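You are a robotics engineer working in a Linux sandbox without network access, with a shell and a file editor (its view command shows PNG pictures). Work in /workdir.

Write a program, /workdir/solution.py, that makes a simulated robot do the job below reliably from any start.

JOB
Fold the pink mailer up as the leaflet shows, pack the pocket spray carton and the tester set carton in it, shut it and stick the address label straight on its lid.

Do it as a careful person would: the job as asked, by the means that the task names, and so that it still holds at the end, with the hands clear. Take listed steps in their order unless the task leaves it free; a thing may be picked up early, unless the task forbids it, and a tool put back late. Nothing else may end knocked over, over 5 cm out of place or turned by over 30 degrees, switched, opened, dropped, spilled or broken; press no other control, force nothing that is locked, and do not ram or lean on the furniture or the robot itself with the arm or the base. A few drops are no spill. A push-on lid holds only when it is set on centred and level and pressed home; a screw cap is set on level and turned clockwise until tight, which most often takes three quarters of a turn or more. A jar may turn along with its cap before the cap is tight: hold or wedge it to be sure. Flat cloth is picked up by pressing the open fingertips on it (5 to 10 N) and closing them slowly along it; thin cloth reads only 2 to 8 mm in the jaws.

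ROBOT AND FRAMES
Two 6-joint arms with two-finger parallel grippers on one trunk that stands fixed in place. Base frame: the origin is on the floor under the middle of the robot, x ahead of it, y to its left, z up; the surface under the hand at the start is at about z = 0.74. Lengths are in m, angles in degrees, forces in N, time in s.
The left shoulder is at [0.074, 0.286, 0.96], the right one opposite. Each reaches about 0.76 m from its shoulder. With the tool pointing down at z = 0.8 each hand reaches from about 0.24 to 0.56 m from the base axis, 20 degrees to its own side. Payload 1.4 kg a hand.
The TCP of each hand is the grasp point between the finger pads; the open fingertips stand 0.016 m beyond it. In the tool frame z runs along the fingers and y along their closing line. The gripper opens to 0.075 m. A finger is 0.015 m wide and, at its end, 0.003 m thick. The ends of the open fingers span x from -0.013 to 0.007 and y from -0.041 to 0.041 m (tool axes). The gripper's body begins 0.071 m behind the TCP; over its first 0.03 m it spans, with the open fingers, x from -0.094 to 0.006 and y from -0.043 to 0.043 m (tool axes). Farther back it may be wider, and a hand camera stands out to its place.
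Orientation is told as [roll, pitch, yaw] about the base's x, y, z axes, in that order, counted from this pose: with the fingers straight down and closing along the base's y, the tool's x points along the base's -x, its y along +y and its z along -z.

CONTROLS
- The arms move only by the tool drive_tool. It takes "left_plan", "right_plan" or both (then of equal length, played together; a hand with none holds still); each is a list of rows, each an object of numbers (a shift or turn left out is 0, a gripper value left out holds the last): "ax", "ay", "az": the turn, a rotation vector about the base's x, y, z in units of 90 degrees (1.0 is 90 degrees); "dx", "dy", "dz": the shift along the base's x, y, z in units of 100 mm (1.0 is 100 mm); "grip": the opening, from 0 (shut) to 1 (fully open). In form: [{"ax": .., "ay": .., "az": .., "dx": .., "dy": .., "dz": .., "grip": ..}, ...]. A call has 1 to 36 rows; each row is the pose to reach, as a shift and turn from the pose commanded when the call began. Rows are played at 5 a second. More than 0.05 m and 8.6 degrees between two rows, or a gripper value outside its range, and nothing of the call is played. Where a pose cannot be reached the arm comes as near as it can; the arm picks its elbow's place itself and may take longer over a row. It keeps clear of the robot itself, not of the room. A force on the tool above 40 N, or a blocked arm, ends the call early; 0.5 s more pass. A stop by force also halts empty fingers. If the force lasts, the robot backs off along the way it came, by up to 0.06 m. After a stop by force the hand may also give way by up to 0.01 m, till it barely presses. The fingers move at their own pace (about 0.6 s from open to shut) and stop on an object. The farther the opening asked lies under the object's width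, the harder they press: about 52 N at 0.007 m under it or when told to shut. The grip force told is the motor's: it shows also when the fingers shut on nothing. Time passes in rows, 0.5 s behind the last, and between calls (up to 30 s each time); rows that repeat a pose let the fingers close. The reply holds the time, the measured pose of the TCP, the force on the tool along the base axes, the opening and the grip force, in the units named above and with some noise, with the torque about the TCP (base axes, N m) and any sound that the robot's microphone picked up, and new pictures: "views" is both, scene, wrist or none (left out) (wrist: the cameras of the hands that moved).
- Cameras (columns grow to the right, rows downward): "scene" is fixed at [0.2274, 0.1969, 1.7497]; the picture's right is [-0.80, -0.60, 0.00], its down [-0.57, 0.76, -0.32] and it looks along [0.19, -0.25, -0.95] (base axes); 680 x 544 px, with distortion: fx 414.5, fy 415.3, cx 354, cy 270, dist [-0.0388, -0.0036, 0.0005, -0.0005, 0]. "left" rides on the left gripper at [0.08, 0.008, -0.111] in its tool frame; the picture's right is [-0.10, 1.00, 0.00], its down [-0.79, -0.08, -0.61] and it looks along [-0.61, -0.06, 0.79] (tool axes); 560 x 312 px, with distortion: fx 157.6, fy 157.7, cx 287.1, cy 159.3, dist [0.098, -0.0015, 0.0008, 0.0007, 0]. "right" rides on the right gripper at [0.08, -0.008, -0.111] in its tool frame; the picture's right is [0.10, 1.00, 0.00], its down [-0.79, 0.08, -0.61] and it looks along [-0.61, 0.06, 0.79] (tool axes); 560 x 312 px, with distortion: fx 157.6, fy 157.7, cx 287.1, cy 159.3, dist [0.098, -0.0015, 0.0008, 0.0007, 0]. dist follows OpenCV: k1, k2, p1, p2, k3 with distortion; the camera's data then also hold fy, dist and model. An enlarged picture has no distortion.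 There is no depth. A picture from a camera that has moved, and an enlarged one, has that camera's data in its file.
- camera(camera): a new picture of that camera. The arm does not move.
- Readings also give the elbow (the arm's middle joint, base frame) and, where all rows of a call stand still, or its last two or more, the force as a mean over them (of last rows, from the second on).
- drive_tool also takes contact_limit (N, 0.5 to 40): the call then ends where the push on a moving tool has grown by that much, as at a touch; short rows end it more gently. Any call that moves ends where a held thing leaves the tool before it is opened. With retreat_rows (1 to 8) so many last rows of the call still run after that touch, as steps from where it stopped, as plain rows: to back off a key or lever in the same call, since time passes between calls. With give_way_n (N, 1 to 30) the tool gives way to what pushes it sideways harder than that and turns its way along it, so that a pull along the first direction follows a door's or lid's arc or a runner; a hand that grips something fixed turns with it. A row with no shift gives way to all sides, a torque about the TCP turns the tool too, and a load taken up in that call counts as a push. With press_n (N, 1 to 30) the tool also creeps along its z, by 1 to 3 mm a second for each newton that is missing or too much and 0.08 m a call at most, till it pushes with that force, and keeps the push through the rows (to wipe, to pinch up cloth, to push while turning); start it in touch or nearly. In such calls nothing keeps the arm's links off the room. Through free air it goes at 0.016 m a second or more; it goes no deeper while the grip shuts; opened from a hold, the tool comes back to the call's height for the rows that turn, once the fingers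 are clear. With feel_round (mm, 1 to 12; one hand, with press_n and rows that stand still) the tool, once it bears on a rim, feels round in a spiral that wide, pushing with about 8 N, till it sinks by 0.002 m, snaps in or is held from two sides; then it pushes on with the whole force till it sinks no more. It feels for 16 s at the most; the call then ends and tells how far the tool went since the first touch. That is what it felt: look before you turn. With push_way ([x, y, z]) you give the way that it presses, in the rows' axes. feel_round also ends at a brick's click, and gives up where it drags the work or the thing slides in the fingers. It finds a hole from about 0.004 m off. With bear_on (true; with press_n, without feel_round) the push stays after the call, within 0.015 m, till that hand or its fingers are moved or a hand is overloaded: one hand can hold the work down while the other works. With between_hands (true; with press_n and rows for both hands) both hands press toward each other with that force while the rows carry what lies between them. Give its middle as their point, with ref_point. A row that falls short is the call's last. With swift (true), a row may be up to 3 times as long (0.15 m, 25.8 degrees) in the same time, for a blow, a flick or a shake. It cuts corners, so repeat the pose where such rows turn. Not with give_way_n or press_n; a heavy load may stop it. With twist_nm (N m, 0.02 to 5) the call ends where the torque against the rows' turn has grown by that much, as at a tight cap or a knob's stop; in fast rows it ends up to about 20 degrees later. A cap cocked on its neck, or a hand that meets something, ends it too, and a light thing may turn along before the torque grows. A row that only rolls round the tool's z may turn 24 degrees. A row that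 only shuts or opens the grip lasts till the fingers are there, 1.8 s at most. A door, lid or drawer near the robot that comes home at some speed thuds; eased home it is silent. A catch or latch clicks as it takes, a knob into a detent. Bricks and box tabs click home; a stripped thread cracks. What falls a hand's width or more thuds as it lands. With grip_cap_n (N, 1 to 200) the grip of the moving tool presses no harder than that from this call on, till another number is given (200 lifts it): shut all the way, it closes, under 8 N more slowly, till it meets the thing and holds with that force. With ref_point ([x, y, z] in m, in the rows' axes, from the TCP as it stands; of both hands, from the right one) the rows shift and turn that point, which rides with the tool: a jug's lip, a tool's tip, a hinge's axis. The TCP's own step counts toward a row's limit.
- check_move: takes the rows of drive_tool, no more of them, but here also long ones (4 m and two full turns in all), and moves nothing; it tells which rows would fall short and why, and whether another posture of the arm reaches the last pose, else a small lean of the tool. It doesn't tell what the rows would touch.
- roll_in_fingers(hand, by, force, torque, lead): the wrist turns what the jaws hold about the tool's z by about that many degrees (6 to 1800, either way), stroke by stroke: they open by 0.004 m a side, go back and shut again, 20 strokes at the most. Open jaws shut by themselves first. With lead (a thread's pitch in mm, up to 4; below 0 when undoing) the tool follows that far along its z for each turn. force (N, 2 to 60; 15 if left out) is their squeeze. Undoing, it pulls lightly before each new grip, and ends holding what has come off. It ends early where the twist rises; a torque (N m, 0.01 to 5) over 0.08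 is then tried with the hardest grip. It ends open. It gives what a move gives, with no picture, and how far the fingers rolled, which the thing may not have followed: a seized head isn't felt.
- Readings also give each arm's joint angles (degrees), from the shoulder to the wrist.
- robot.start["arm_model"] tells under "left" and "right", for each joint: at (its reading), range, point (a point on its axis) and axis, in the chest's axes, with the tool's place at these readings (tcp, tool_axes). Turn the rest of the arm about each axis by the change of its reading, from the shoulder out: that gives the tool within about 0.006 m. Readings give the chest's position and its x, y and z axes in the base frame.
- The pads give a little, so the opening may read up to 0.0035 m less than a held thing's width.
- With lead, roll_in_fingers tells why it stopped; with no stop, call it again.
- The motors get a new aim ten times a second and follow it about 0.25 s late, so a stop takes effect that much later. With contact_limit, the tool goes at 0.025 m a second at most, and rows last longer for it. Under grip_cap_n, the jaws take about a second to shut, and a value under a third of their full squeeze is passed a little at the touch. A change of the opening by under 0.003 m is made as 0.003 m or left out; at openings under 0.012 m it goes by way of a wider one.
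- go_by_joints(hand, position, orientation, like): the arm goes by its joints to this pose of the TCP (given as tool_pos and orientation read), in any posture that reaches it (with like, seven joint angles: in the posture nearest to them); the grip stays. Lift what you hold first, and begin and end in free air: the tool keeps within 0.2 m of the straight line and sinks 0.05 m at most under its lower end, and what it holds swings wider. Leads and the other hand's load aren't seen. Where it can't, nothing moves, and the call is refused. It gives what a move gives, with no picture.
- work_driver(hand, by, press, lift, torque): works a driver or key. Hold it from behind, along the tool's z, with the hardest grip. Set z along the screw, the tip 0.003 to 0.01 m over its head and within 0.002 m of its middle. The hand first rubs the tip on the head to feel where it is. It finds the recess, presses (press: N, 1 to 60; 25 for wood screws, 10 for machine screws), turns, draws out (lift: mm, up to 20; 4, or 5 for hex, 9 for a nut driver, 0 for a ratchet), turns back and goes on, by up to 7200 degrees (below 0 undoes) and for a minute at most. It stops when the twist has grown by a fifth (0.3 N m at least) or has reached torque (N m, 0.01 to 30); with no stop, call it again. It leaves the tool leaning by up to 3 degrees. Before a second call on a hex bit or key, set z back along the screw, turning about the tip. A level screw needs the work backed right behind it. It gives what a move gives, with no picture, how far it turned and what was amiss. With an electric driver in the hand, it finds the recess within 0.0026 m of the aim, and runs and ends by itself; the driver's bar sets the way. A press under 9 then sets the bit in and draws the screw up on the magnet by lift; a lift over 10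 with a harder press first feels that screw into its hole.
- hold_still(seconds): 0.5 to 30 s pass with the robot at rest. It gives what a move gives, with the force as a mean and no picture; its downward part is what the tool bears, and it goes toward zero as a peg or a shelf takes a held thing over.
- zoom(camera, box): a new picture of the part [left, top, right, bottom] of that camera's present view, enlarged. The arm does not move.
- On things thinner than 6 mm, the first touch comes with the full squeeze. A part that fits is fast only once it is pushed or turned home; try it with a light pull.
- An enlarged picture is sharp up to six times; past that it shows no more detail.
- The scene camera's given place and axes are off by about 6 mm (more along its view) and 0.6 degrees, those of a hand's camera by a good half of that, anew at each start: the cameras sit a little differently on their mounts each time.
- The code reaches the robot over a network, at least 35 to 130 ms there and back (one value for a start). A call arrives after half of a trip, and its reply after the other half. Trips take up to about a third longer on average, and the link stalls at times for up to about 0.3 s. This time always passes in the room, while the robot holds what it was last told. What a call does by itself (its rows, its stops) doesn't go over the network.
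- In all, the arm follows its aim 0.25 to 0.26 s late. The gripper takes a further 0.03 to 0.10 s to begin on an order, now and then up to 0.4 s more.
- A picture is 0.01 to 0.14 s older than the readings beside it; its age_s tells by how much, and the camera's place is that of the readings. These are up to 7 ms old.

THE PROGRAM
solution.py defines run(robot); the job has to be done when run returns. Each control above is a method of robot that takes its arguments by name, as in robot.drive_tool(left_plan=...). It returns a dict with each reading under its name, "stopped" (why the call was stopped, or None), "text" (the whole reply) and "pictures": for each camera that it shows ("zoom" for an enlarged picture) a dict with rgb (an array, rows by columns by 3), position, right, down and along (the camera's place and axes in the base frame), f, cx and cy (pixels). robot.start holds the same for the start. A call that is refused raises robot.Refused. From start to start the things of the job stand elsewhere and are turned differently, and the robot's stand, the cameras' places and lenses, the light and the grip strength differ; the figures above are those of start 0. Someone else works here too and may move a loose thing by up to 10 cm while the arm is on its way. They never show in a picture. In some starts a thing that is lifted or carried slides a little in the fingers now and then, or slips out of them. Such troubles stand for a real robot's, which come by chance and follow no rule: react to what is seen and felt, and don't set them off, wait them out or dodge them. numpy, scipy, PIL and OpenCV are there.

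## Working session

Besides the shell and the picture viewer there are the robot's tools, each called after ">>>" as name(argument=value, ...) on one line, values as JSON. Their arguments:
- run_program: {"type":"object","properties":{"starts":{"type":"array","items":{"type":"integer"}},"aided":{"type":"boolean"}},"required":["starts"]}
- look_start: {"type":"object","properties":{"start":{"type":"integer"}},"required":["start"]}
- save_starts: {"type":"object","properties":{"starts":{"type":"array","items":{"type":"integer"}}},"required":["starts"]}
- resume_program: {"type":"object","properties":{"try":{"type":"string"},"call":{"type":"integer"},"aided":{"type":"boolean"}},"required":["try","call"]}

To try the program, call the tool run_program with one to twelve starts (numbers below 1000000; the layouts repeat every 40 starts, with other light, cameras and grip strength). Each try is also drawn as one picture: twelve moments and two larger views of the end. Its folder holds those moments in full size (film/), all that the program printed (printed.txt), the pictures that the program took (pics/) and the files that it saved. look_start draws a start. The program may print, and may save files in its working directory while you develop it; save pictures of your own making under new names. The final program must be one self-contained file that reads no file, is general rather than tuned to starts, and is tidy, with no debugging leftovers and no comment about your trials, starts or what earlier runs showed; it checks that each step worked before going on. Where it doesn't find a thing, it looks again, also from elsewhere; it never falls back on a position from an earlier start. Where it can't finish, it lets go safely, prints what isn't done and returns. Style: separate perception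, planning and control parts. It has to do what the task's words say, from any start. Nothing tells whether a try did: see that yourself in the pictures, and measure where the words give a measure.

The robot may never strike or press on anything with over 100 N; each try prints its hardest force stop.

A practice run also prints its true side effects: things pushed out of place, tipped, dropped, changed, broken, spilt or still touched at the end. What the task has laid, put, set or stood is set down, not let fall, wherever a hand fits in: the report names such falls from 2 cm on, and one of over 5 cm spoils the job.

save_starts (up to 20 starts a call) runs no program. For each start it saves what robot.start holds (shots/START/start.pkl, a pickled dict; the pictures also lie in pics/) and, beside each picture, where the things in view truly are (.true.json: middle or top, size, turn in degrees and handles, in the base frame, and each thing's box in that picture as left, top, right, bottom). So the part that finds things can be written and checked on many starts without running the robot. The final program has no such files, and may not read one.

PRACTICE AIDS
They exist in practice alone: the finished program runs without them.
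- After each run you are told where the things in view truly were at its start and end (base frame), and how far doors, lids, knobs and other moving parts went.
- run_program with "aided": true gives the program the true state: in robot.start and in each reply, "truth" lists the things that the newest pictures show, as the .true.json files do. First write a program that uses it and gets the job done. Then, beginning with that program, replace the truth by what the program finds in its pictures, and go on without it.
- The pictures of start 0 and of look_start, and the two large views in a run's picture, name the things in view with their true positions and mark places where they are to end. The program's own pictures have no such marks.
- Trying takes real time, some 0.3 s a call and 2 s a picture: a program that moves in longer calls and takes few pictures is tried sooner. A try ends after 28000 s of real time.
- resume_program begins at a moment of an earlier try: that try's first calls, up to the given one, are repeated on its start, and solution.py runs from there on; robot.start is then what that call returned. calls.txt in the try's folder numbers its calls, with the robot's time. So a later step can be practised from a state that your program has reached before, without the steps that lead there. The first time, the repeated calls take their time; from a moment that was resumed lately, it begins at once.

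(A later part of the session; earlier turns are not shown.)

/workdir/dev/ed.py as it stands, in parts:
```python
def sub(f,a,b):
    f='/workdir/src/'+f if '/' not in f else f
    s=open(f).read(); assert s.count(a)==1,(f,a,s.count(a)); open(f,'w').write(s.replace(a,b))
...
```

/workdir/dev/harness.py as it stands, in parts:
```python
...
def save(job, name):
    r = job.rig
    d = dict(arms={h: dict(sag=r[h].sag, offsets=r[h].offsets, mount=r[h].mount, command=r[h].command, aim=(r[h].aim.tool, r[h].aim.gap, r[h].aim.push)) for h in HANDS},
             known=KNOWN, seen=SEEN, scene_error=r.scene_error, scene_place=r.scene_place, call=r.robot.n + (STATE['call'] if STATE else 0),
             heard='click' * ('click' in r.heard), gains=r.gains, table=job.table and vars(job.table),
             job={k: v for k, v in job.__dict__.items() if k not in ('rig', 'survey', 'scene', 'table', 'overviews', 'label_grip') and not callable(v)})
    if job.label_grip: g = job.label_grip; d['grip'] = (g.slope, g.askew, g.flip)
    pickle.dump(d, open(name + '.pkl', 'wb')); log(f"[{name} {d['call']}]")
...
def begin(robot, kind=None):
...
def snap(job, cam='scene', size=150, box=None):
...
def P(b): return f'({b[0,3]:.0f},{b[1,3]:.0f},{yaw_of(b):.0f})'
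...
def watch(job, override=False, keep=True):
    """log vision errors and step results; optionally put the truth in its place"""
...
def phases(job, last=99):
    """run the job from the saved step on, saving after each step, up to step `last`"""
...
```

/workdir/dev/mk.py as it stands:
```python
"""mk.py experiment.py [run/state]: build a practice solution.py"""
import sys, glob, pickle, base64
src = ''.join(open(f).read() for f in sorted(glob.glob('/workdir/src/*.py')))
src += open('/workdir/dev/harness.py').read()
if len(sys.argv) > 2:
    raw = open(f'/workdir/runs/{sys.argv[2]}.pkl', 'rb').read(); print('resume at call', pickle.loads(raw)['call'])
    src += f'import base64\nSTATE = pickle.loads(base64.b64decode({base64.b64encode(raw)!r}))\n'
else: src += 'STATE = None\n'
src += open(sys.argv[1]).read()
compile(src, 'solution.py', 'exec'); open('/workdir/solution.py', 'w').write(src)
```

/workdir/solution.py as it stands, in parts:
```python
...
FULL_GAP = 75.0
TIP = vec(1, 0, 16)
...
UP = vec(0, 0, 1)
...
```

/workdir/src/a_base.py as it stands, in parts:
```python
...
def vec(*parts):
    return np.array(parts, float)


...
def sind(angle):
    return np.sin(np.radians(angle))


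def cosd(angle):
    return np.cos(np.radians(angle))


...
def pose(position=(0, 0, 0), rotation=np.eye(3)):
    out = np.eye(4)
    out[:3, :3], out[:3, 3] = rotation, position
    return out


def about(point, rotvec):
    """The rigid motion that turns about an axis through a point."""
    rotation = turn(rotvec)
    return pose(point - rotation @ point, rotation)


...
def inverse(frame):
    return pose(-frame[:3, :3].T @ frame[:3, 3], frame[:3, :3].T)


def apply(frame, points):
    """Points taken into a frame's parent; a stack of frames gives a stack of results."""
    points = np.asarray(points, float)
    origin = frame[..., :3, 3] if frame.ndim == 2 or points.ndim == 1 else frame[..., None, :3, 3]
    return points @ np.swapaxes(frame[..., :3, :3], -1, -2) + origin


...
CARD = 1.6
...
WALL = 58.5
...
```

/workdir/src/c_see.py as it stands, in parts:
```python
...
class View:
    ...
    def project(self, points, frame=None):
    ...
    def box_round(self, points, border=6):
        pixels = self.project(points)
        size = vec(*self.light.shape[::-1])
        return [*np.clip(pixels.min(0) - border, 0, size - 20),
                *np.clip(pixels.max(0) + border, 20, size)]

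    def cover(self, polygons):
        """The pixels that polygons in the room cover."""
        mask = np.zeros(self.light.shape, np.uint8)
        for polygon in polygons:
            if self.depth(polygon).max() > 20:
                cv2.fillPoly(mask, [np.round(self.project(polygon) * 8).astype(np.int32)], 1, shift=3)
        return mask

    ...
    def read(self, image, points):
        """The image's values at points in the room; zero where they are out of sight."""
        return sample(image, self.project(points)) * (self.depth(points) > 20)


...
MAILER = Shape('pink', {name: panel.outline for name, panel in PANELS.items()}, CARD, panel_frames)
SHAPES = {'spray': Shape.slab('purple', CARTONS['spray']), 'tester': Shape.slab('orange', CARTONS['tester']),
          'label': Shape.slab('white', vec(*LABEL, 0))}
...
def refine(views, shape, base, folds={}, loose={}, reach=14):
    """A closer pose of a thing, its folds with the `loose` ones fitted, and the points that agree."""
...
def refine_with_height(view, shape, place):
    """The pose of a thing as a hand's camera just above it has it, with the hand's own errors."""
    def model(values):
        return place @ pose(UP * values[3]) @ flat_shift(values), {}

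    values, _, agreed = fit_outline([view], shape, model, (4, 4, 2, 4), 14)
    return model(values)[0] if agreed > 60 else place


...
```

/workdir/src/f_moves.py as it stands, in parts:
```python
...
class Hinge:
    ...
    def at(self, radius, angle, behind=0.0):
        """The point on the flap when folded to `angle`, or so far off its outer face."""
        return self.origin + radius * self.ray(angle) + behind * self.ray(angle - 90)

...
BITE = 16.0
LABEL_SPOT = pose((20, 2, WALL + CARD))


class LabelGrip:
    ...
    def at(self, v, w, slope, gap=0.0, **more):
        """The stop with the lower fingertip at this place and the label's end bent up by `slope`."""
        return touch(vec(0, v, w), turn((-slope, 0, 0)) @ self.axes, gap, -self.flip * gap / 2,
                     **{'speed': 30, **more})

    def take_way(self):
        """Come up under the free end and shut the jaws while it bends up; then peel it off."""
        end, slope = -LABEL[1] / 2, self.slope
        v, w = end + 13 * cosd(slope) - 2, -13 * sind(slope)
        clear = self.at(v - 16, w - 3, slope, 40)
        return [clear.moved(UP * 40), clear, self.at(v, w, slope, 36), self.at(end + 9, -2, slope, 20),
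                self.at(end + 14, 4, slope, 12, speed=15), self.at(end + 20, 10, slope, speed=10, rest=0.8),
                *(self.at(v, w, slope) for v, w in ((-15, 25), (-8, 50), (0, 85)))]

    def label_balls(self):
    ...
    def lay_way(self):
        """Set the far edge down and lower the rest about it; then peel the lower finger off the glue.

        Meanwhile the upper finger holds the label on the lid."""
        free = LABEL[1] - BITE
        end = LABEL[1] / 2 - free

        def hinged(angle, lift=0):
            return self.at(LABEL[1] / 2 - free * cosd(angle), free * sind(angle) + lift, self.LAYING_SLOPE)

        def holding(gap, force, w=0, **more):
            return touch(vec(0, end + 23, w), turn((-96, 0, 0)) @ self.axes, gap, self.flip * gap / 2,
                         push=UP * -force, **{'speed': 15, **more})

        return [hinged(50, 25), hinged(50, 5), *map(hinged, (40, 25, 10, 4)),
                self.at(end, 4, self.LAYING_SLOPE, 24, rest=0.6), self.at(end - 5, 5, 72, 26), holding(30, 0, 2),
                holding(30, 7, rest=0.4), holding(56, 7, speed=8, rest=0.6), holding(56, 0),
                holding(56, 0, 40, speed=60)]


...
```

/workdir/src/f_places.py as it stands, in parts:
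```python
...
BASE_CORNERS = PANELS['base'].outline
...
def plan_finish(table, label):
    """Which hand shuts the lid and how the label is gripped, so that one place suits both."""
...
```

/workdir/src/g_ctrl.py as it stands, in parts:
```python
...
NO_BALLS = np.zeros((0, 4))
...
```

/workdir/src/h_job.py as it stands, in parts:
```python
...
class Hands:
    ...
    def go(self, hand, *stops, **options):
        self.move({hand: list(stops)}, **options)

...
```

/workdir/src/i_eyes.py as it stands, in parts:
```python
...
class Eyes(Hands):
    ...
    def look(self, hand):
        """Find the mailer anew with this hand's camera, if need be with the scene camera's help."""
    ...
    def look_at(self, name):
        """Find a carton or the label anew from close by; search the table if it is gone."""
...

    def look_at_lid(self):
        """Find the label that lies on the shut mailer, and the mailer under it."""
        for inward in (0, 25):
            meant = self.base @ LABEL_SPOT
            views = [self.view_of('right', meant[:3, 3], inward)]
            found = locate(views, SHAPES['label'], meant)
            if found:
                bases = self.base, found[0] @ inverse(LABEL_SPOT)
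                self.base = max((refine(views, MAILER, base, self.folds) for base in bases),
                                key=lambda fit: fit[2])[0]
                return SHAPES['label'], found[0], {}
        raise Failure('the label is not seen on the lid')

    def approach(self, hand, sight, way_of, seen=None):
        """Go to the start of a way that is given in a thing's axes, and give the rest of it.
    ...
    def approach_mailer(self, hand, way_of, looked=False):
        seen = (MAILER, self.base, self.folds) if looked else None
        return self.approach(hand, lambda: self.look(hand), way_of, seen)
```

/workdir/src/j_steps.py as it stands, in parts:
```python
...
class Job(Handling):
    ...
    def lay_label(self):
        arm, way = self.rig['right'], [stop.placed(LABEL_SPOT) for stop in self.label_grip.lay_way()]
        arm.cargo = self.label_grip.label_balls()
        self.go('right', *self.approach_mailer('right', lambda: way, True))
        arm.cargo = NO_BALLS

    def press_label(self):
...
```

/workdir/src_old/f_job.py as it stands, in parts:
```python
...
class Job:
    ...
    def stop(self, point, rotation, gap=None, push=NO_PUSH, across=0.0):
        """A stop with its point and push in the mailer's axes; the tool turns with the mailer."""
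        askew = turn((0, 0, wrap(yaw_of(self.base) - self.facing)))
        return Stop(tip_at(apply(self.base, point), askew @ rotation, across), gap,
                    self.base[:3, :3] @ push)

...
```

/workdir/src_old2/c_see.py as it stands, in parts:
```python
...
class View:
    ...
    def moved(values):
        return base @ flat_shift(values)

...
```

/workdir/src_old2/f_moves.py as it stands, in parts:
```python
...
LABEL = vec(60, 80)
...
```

View /workdir/runs/153_start18/snaps.png

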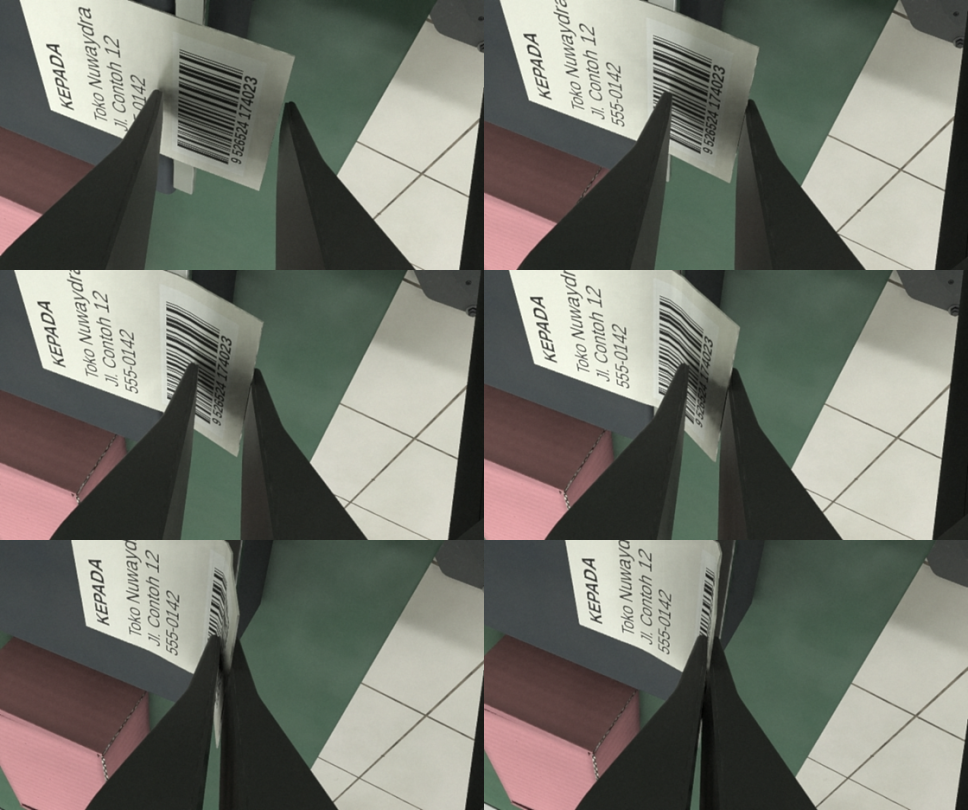

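```bash
cd /workdir && cat > /tmp/e.py <<'E'
exec(open('/workdir/dev/ed.py').read())
sub('f_moves.py', '''        end, slope = -LABEL[1] / 2, self.slope
        v, w = end + 13 * cosd(slope) - 2, -13 * sind(slope)
        clear = self.at(v - 16, w - 3, slope, 40)
        return [clear.moved(UP * 40), clear, self.at(v, w, slope, 36), self.at(end + 9, -2, slope, 20),
                self.at(end + 14, 4, slope, 12, speed=15), self.at(end + 20, 10, slope, speed=10, rest=0.8),
                *(self.at(v, w, slope) for v, w in ((-15, 25), (-8, 50), (0, 85)))]
''', '''        slope = self.slope
        end, gap = 14 * cosd(slope) - LABEL[1] / 2, min(25 / cosd(slope), FULL_GAP)
        depth = min(17, gap * cosd(slope) - 5)
        clear = self.at(end - 15, -depth, slope, gap)
        return [clear.moved(UP * 45), clear, self.at(end + 3, -depth, slope, gap), self.at(end + 5, -3, slope, 26),
                self.at(end + 9, 4, slope, 12, speed=15), self.at(end + 14, 10, slope, speed=10, rest=0.8),
                *(self.at(v, w, slope) for v, w in ((-15, 25), (-8, 50), (0, 85)))]
''')
sub('f_moves.py', "return [hinged(50, 25), hinged(50, 5), *map(hinged, (40, 25, 10, 4)),", "return [hinged(50, 35), hinged(50, HOVER), hinged(50, 5), *map(hinged, (40, 25, 10, 4)),")
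sub('f_moves.py', "LABEL_SPOT = pose((20, 2, WALL + CARD))\n", """HOVER = 16.0
LABEL_SPOT = pose((20, 2, WALL + CARD))
FAR_EDGE = vec(0, LABEL[1] / 2, 0)
LABEL_HOVERING = pose(UP * HOVER) @ LABEL_SPOT @ about(FAR_EDGE, (-52, 0, 0))
""")
sub('c_see.py', "if agreed > 60 else place", "if agreed > 40 else place")
sub('i_eyes.py', '''    def look_at_lid(self):''', '''    def look_at_hovering_label(self):
        """The level shift that puts the far edge of the label in the jaws over its place on the lid."""
        shape, meant = SHAPES['label'], self.base @ LABEL_HOVERING
        view = self.rig.view('scene', self.overviews[-1].box_round(apply(self.base, BASE_CORNERS * 1.4 + UP * WALL)))
        found, _, agreed = refine([view], shape, meant, reach=20)
        view.clear &= 1 - view.cover([apply(found, shape.faces['top'].outline * 1.2)])
        base = refine([view], MAILER, self.base, self.folds)[0]
        self.dbg = agreed, view, found, base
        return (apply(base @ LABEL_HOVERING, FAR_EDGE) - apply(found, FAR_EDGE)) * (1, 1, 0) * (agreed > 12)

    def look_at_lid(self):''')
sub('j_steps.py', '''        self.go('right', *self.approach_mailer('right', lambda: way, True))
        arm.cargo = NO_BALLS
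''', '''        hover, *rest = self.approach_mailer('right', lambda: way, True)
        arm.cargo = NO_BALLS
        self.go('right', hover)
        shift = self.look_at_hovering_label()
        self.go('right', *(stop.moved(shift) for stop in [hover, *rest]))
''')
E
python /tmp/e.py; sed -i 's/job.scene = job.rig.placed(.scene., spy.start\[.pictures.\]\[.scene.\])/&; job.overviews = job.overviews or [job.scene]/' dev/harness.py; sed -i "s/'overviews', 'label_grip')/'overviews', 'label_grip', 'dbg')/" dev/harness.py
cat > dev/x2.py <<'E'
def run(robot):
    job = begin(robot); watch(job); OPT['stop'] = True
    g = job.look_at_hovering_label
    def spy():
        r = g(); n, v, found, base = job.dbg; im = v.rgb.copy()
        for pts, c in ((apply(found, SHAPES['label'].faces['top'].outline), (255, 0, 0)), (apply(base, BASE_CORNERS + UP * WALL), (0, 0, 255))):
            cv2.polylines(im, [np.round(v.project(pts)).astype(np.int32)], True, c, 1)
        im[v.clear == 0] = im[v.clear == 0] * 0.8
        cv2.imwrite('hover.png', im[..., ::-1]); print('shift', job.base[:3, :3].T @ r, n, 'base', P(inverse(job.base) @ base)); return r
    job.look_at_hovering_label = spy
    phases(job); print(job.label_grip.__dict__['slope'], open('log.txt').read()[-300:])
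E
python dev/mk.py dev/x2.py 144_start18/s20
```

```text
resume at call 554
```

>>> resume_program(try="144_start18", call=554, aided=true)

```text
start 18: the program ran to its end; ended at 1210 s after 34 calls; force stops 0; side effects: none; picture: runs/154_start18/film.png
truly, at the start (base frame, m): pink mailer middle [0.431, 0.048, 0.741], turned -116.0 degrees; pocket spray carton middle [0.38, 0.272, 0.749], turned -138.0 degrees; pink mailer inside top [0.434, 0.047, 0.742], turned -116.0 degrees; tester set carton middle [0.62, 0.22, 0.748], turned 113.0 degrees; address label middle [0.298, -0.241, 0.815], turned -87.0 degrees; pink mailer right inner wall middle [0.351, -0.113, 0.741], turned to -0.0 degrees (shut 90.0, open 0.0); pink mailer right wall top middle [0.365, -0.085, 0.741], turned to -0.0 degrees (shut 90.0, open 0.0); pink mailer right outer wall middle [0.379, -0.056, 0.741], turned to -0.0 degrees (shut 90.0, open 0.0); label feeder middle [0.341, -0.239, 0.777], turned -87.0 degrees; pink mailer right front ear middle [0.313, -0.012, 0.741], turned to -0.0 degrees (shut 90.0, open 0.0); pink mailer left front ear middle [0.407, 0.179, 0.741], turned to -0.0 degrees (shut 90.0, open 0.0); pink mailer right back ear middle [0.454, -0.082, 0.741], turned to 0.0 degrees (shut 90.0, open 0.0); pink mailer front wall middle [0.359, 0.084, 0.741], turned to 0.0 degrees (shut 90.0, open 0.0); pink mailer left outer wall middle [0.482, 0.153, 0.741], turned to -0.0 degrees (shut 90.0, open 0.0); pink mailer left wall top middle [0.497, 0.182, 0.741], turned to -0.0 degrees (shut 90.0, open 0.0); pink mailer left inner wall middle [0.511, 0.21, 0.741], turned to -0.0 degrees (shut 90.0, open 0.0)
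truly, at the end (base frame, m): pink mailer middle [0.404, 0.016, 0.741], turned -89.0 degrees; address label middle [0.298, -0.241, 0.815], turned -87.0 degrees; pink mailer right wall top middle [0.405, -0.069, 0.8], turned to 92.3 degrees (shut 90.0, open 0.0); pink mailer right lid wing middle [0.406, -0.057, 0.776], turned to 101.1 degrees (shut 90.0, open 0.0); pink mailer lid middle [0.405, 0.016, 0.798], turned to 91.5 degrees (shut 90.0, open 0.0); pink mailer right front ear middle [0.376, -0.069, 0.769], turned to 89.4 degrees (shut 90.0, open 0.0); pink mailer right inner wall middle [0.405, -0.065, 0.771], turned to 87.0 degrees (shut 90.0, open 0.0); pink mailer right outer wall middle [0.405, -0.071, 0.771], turned to 89.5 degrees (shut 90.0, open 0.0); pink mailer front wall middle [0.353, 0.015, 0.77], turned to 89.3 degrees (shut 90.0, open 0.0); pink mailer tuck flap middle [0.355, 0.015, 0.769], turned to 88.1 degrees (shut 90.0, open 0.0); pink mailer back wall middle [0.455, 0.016, 0.771], turned to 91.0 degrees (shut 90.0, open 0.0); pink mailer left wall top middle [0.403, 0.1, 0.8], turned to 83.5 degrees (shut 90.0, open 0.0); pink mailer left lid wing middle [0.404, 0.089, 0.776], turned to 100.9 degrees (shut 90.0, open 0.0); pink mailer left inner wall middle [0.403, 0.097, 0.772], turned to 95.7 degrees (shut 90.0, open 0.0); pink mailer left front ear middle [0.374, 0.1, 0.769], turned to 89.4 degrees (shut 90.0, open 0.0); pink mailer left outer wall middle [0.403, 0.103, 0.771], turned to 89.6 degrees (shut 90.0, open 0.0)
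truly, parts that move: pink mailer right inner wall turns from 90 (shut) to 0 (open) degrees: -0 at the start, -0 to 87 on the way, 87 at the end; pink mailer right wall top turns from 90 (shut) to 0 (open) degrees: -0 at the start, -0 to 92.4 on the way, 92.3 at the end; pink mailer right outer wall turns from 90 (shut) to 0 (open) degrees: -0 at the start, -0 to 89.5 on the way, 89.5 at the end; pink mailer right front ear turns from 90 (shut) to 0 (open) degrees: -0 at the start, -0 to 89.4 on the way, 89.4 at the end; pink mailer left front ear turns from 90 (shut) to 0 (open) degrees: -0 at the start, -0 to 89.4 on the way, 89.4 at the end; pink mailer right back ear turns from 90 (shut) to 0 (open) degrees: 0 at the start, 0 to 0 on the way, 0 at the end; pink mailer front wall turns from 90 (shut) to 0 (open) degrees: 0 at the start, 0 to 89.3 on the way, 89.3 at the end; pink mailer left outer wall turns from 90 (shut) to 0 (open) degrees: -0 at the start, -0 to 89.6 on the way, 89.6 at the end
shift [0. 0. 0.] 0 base (-2,1,0)
FAIL press_label: the label is not seen on the lid 
65 take_label r<4,-1,0 w-90/101 w+90/101> la<5,-0,-0> MOVED la<5,-0,-0> 
[s21 574]
lay_label 
[s22 581]
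FAIL press_label: the label is not seen on the lid
```

View /workdir/runs/154_start18/hover.png

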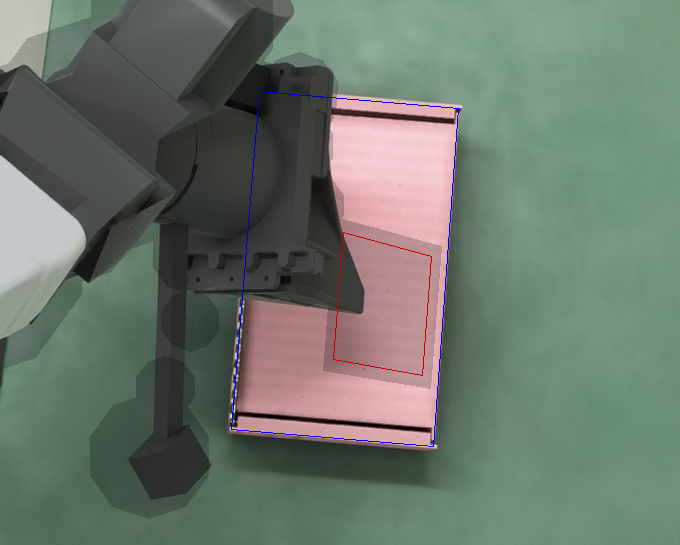

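```bash
cd /workdir && cat > dev/x2.py <<'E'
def run(robot):
    job = begin(robot); watch(job); OPT['stop'] = True
    g = job.label_grip = plan_finish(job.table, job.places['label'])[1]; a = job.rig['right']; print(g.slope, g.askew, g.flip)
    job.look('right')
    way = job.approach('right', lambda: job.look_at('label'), g.take_way)
    ref = way[0].tool @ inverse(g.take_way()[1].tool); print(apply(inverse(job.places['label']), ref[:3, 3]))
    def show(tag):
        low = apply(inverse(ref), apply(a.tool, TIP + (0, -g.flip * a.gap / 2, 0)))
        print(tag, low, 'lag', ref[:3, :3].T @ a.lag, 'F', ref[:3, :3].T @ a.load, f'g{a.gap:.0f}'); snap(job, 'right', box=(235, 110, 345, 195))
    for k in range(6): job.go('right', way[k]); show(k)
E
python dev/mk.py dev/x2.py 144_start18/s20
```

```text
resume at call 554
```

>>> resume_program(try="144_start18", call=554)

```text
start 18: the program ran to its end; ended at 1188 s after 29 calls; force stops 0; side effects: order label is still touched; picture: runs/155_start18/film.png
truly, at the start (base frame, m): pink mailer middle [0.431, 0.048, 0.741], turned -116.0 degrees; pocket spray carton middle [0.38, 0.272, 0.749], turned -138.0 degrees; pink mailer inside top [0.434, 0.047, 0.742], turned -116.0 degrees; tester set carton middle [0.62, 0.22, 0.748], turned 113.0 degrees; address label middle [0.298, -0.241, 0.815], turned -87.0 degrees; pink mailer right inner wall middle [0.351, -0.113, 0.741], turned to -0.0 degrees (shut 90.0, open 0.0); pink mailer right wall top middle [0.365, -0.085, 0.741], turned to -0.0 degrees (shut 90.0, open 0.0); pink mailer right outer wall middle [0.379, -0.056, 0.741], turned to -0.0 degrees (shut 90.0, open 0.0); label feeder middle [0.341, -0.239, 0.777], turned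 -87.0 degrees; pink mailer right front ear middle [0.313, -0.012, 0.741], turned to -0.0 degrees (shut 90.0, open 0.0); pink mailer left front ear middle [0.407, 0.179, 0.741], turned to -0.0 degrees (shut 90.0, open 0.0); pink mailer right back ear middle [0.454, -0.082, 0.741], turned to 0.0 degrees (shut 90.0, open 0.0); pink mailer front wall middle [0.359, 0.084, 0.741], turned to 0.0 degrees (shut 90.0, open 0.0); pink mailer left outer wall middle [0.482, 0.153, 0.741], turned to -0.0 degrees (shut 90.0, open 0.0); pink mailer left wall top middle [0.497, 0.182, 0.741], turned to -0.0 degrees (shut 90.0, open 0.0); pink mailer left inner wall middle [0.511, 0.21, 0.741], turned to -0.0 degrees (shut 90.0, open 0.0)
truly, at the end (base frame, m): pink mailer middle [0.398, 0.017, 0.741], turned -88.0 degrees; address label middle [0.307, -0.241, 0.835], turned -87.0 degrees; label feeder middle [0.341, -0.239, 0.777], turned -87.0 degrees; pink mailer right wall top middle [0.401, -0.068, 0.8], turned to 92.4 degrees (shut 90.0, open 0.0); pink mailer right outer wall middle [0.401, -0.071, 0.771], turned to 89.5 degrees (shut 90.0, open 0.0); pink mailer right inner wall middle [0.401, -0.065, 0.771], turned to 86.9 degrees (shut 90.0, open 0.0); pink mailer right lid wing middle [0.401, -0.056, 0.776], turned to 101.1 degrees (shut 90.0, open 0.0); pink mailer front wall middle [0.346, 0.015, 0.77], turned to 89.3 degrees (shut 90.0, open 0.0); pink mailer lid middle [0.398, 0.017, 0.798], turned to 91.5 degrees (shut 90.0, open 0.0); pink mailer back wall middle [0.448, 0.018, 0.771], turned to 91.0 degrees (shut 90.0, open 0.0); pink mailer left lid wing middle [0.396, 0.09, 0.776], turned to 101.0 degrees (shut 90.0, open 0.0); pink mailer left wall top middle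 [0.395, 0.101, 0.8], turned to 83.5 degrees (shut 90.0, open 0.0); pink mailer left inner wall middle [0.395, 0.098, 0.772], turned to 95.7 degrees (shut 90.0, open 0.0); pink mailer left outer wall middle [0.395, 0.104, 0.771], turned to 89.6 degrees (shut 90.0, open 0.0)
truly, parts that move: pink mailer right inner wall turns from 90 (shut) to 0 (open) degrees: -0 at the start, -0 to 86.9 on the way, 86.9 at the end; pink mailer right wall top turns from 90 (shut) to 0 (open) degrees: -0 at the start, -0 to 92.4 on the way, 92.4 at the end; pink mailer right outer wall turns from 90 (shut) to 0 (open) degrees: -0 at the start, -0 to 89.5 on the way, 89.5 at the end; pink mailer right front ear turns from 90 (shut) to 0 (open) degrees: -0 at the start, -0 to 89.4 on the way, 89.4 at the end; pink mailer left front ear turns from 90 (shut) to 0 (open) degrees: -0 at the start, -0 to -0 on the way, -0 at the end; pink mailer right back ear turns from 90 (shut) to 0 (open) degrees: 0 at the start, 0 to 0 on the way, 0 at the end; pink mailer front wall turns from 90 (shut) to 0 (open) degrees: 0 at the start, 0 to 89.3 on the way, 89.3 at the end; pink mailer left outer wall turns from 90 (shut) to 0 (open) degrees: -0 at the start, -0 to 89.6 on the way, 89.6 at the end
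65 0 -1
[-5.2 -2.7  8.5]
0 [ -0.2 -47.5 -17.1] lag [ 0.4 -1.4  0.1] F [-0.1 -1.8  2. ] g59
1 [  1.4 -31.9 -18.7] lag [-1.3  1.   1.8] F [-0.6 -2.   3.3] g59
2 [  2.3 -37.2  -7.3] lag [-2.2  2.7  2. ] F [-0.6 -1.8  2.8] g38
3 [  2.4 -31.3   0. ] lag [-2.3  2.4  2.3] F [-0.7 -2.2  3.3] g20
4 [  0.7 -18.    9.5] lag [-0.7 -2.3  0.4] F [-0.7 -2.8  3.6] g0
5 [  2.  -14.1  23.9] lag [-2.  -1.1  1. ] F [-0.8 -2.4  3.2] g0
```

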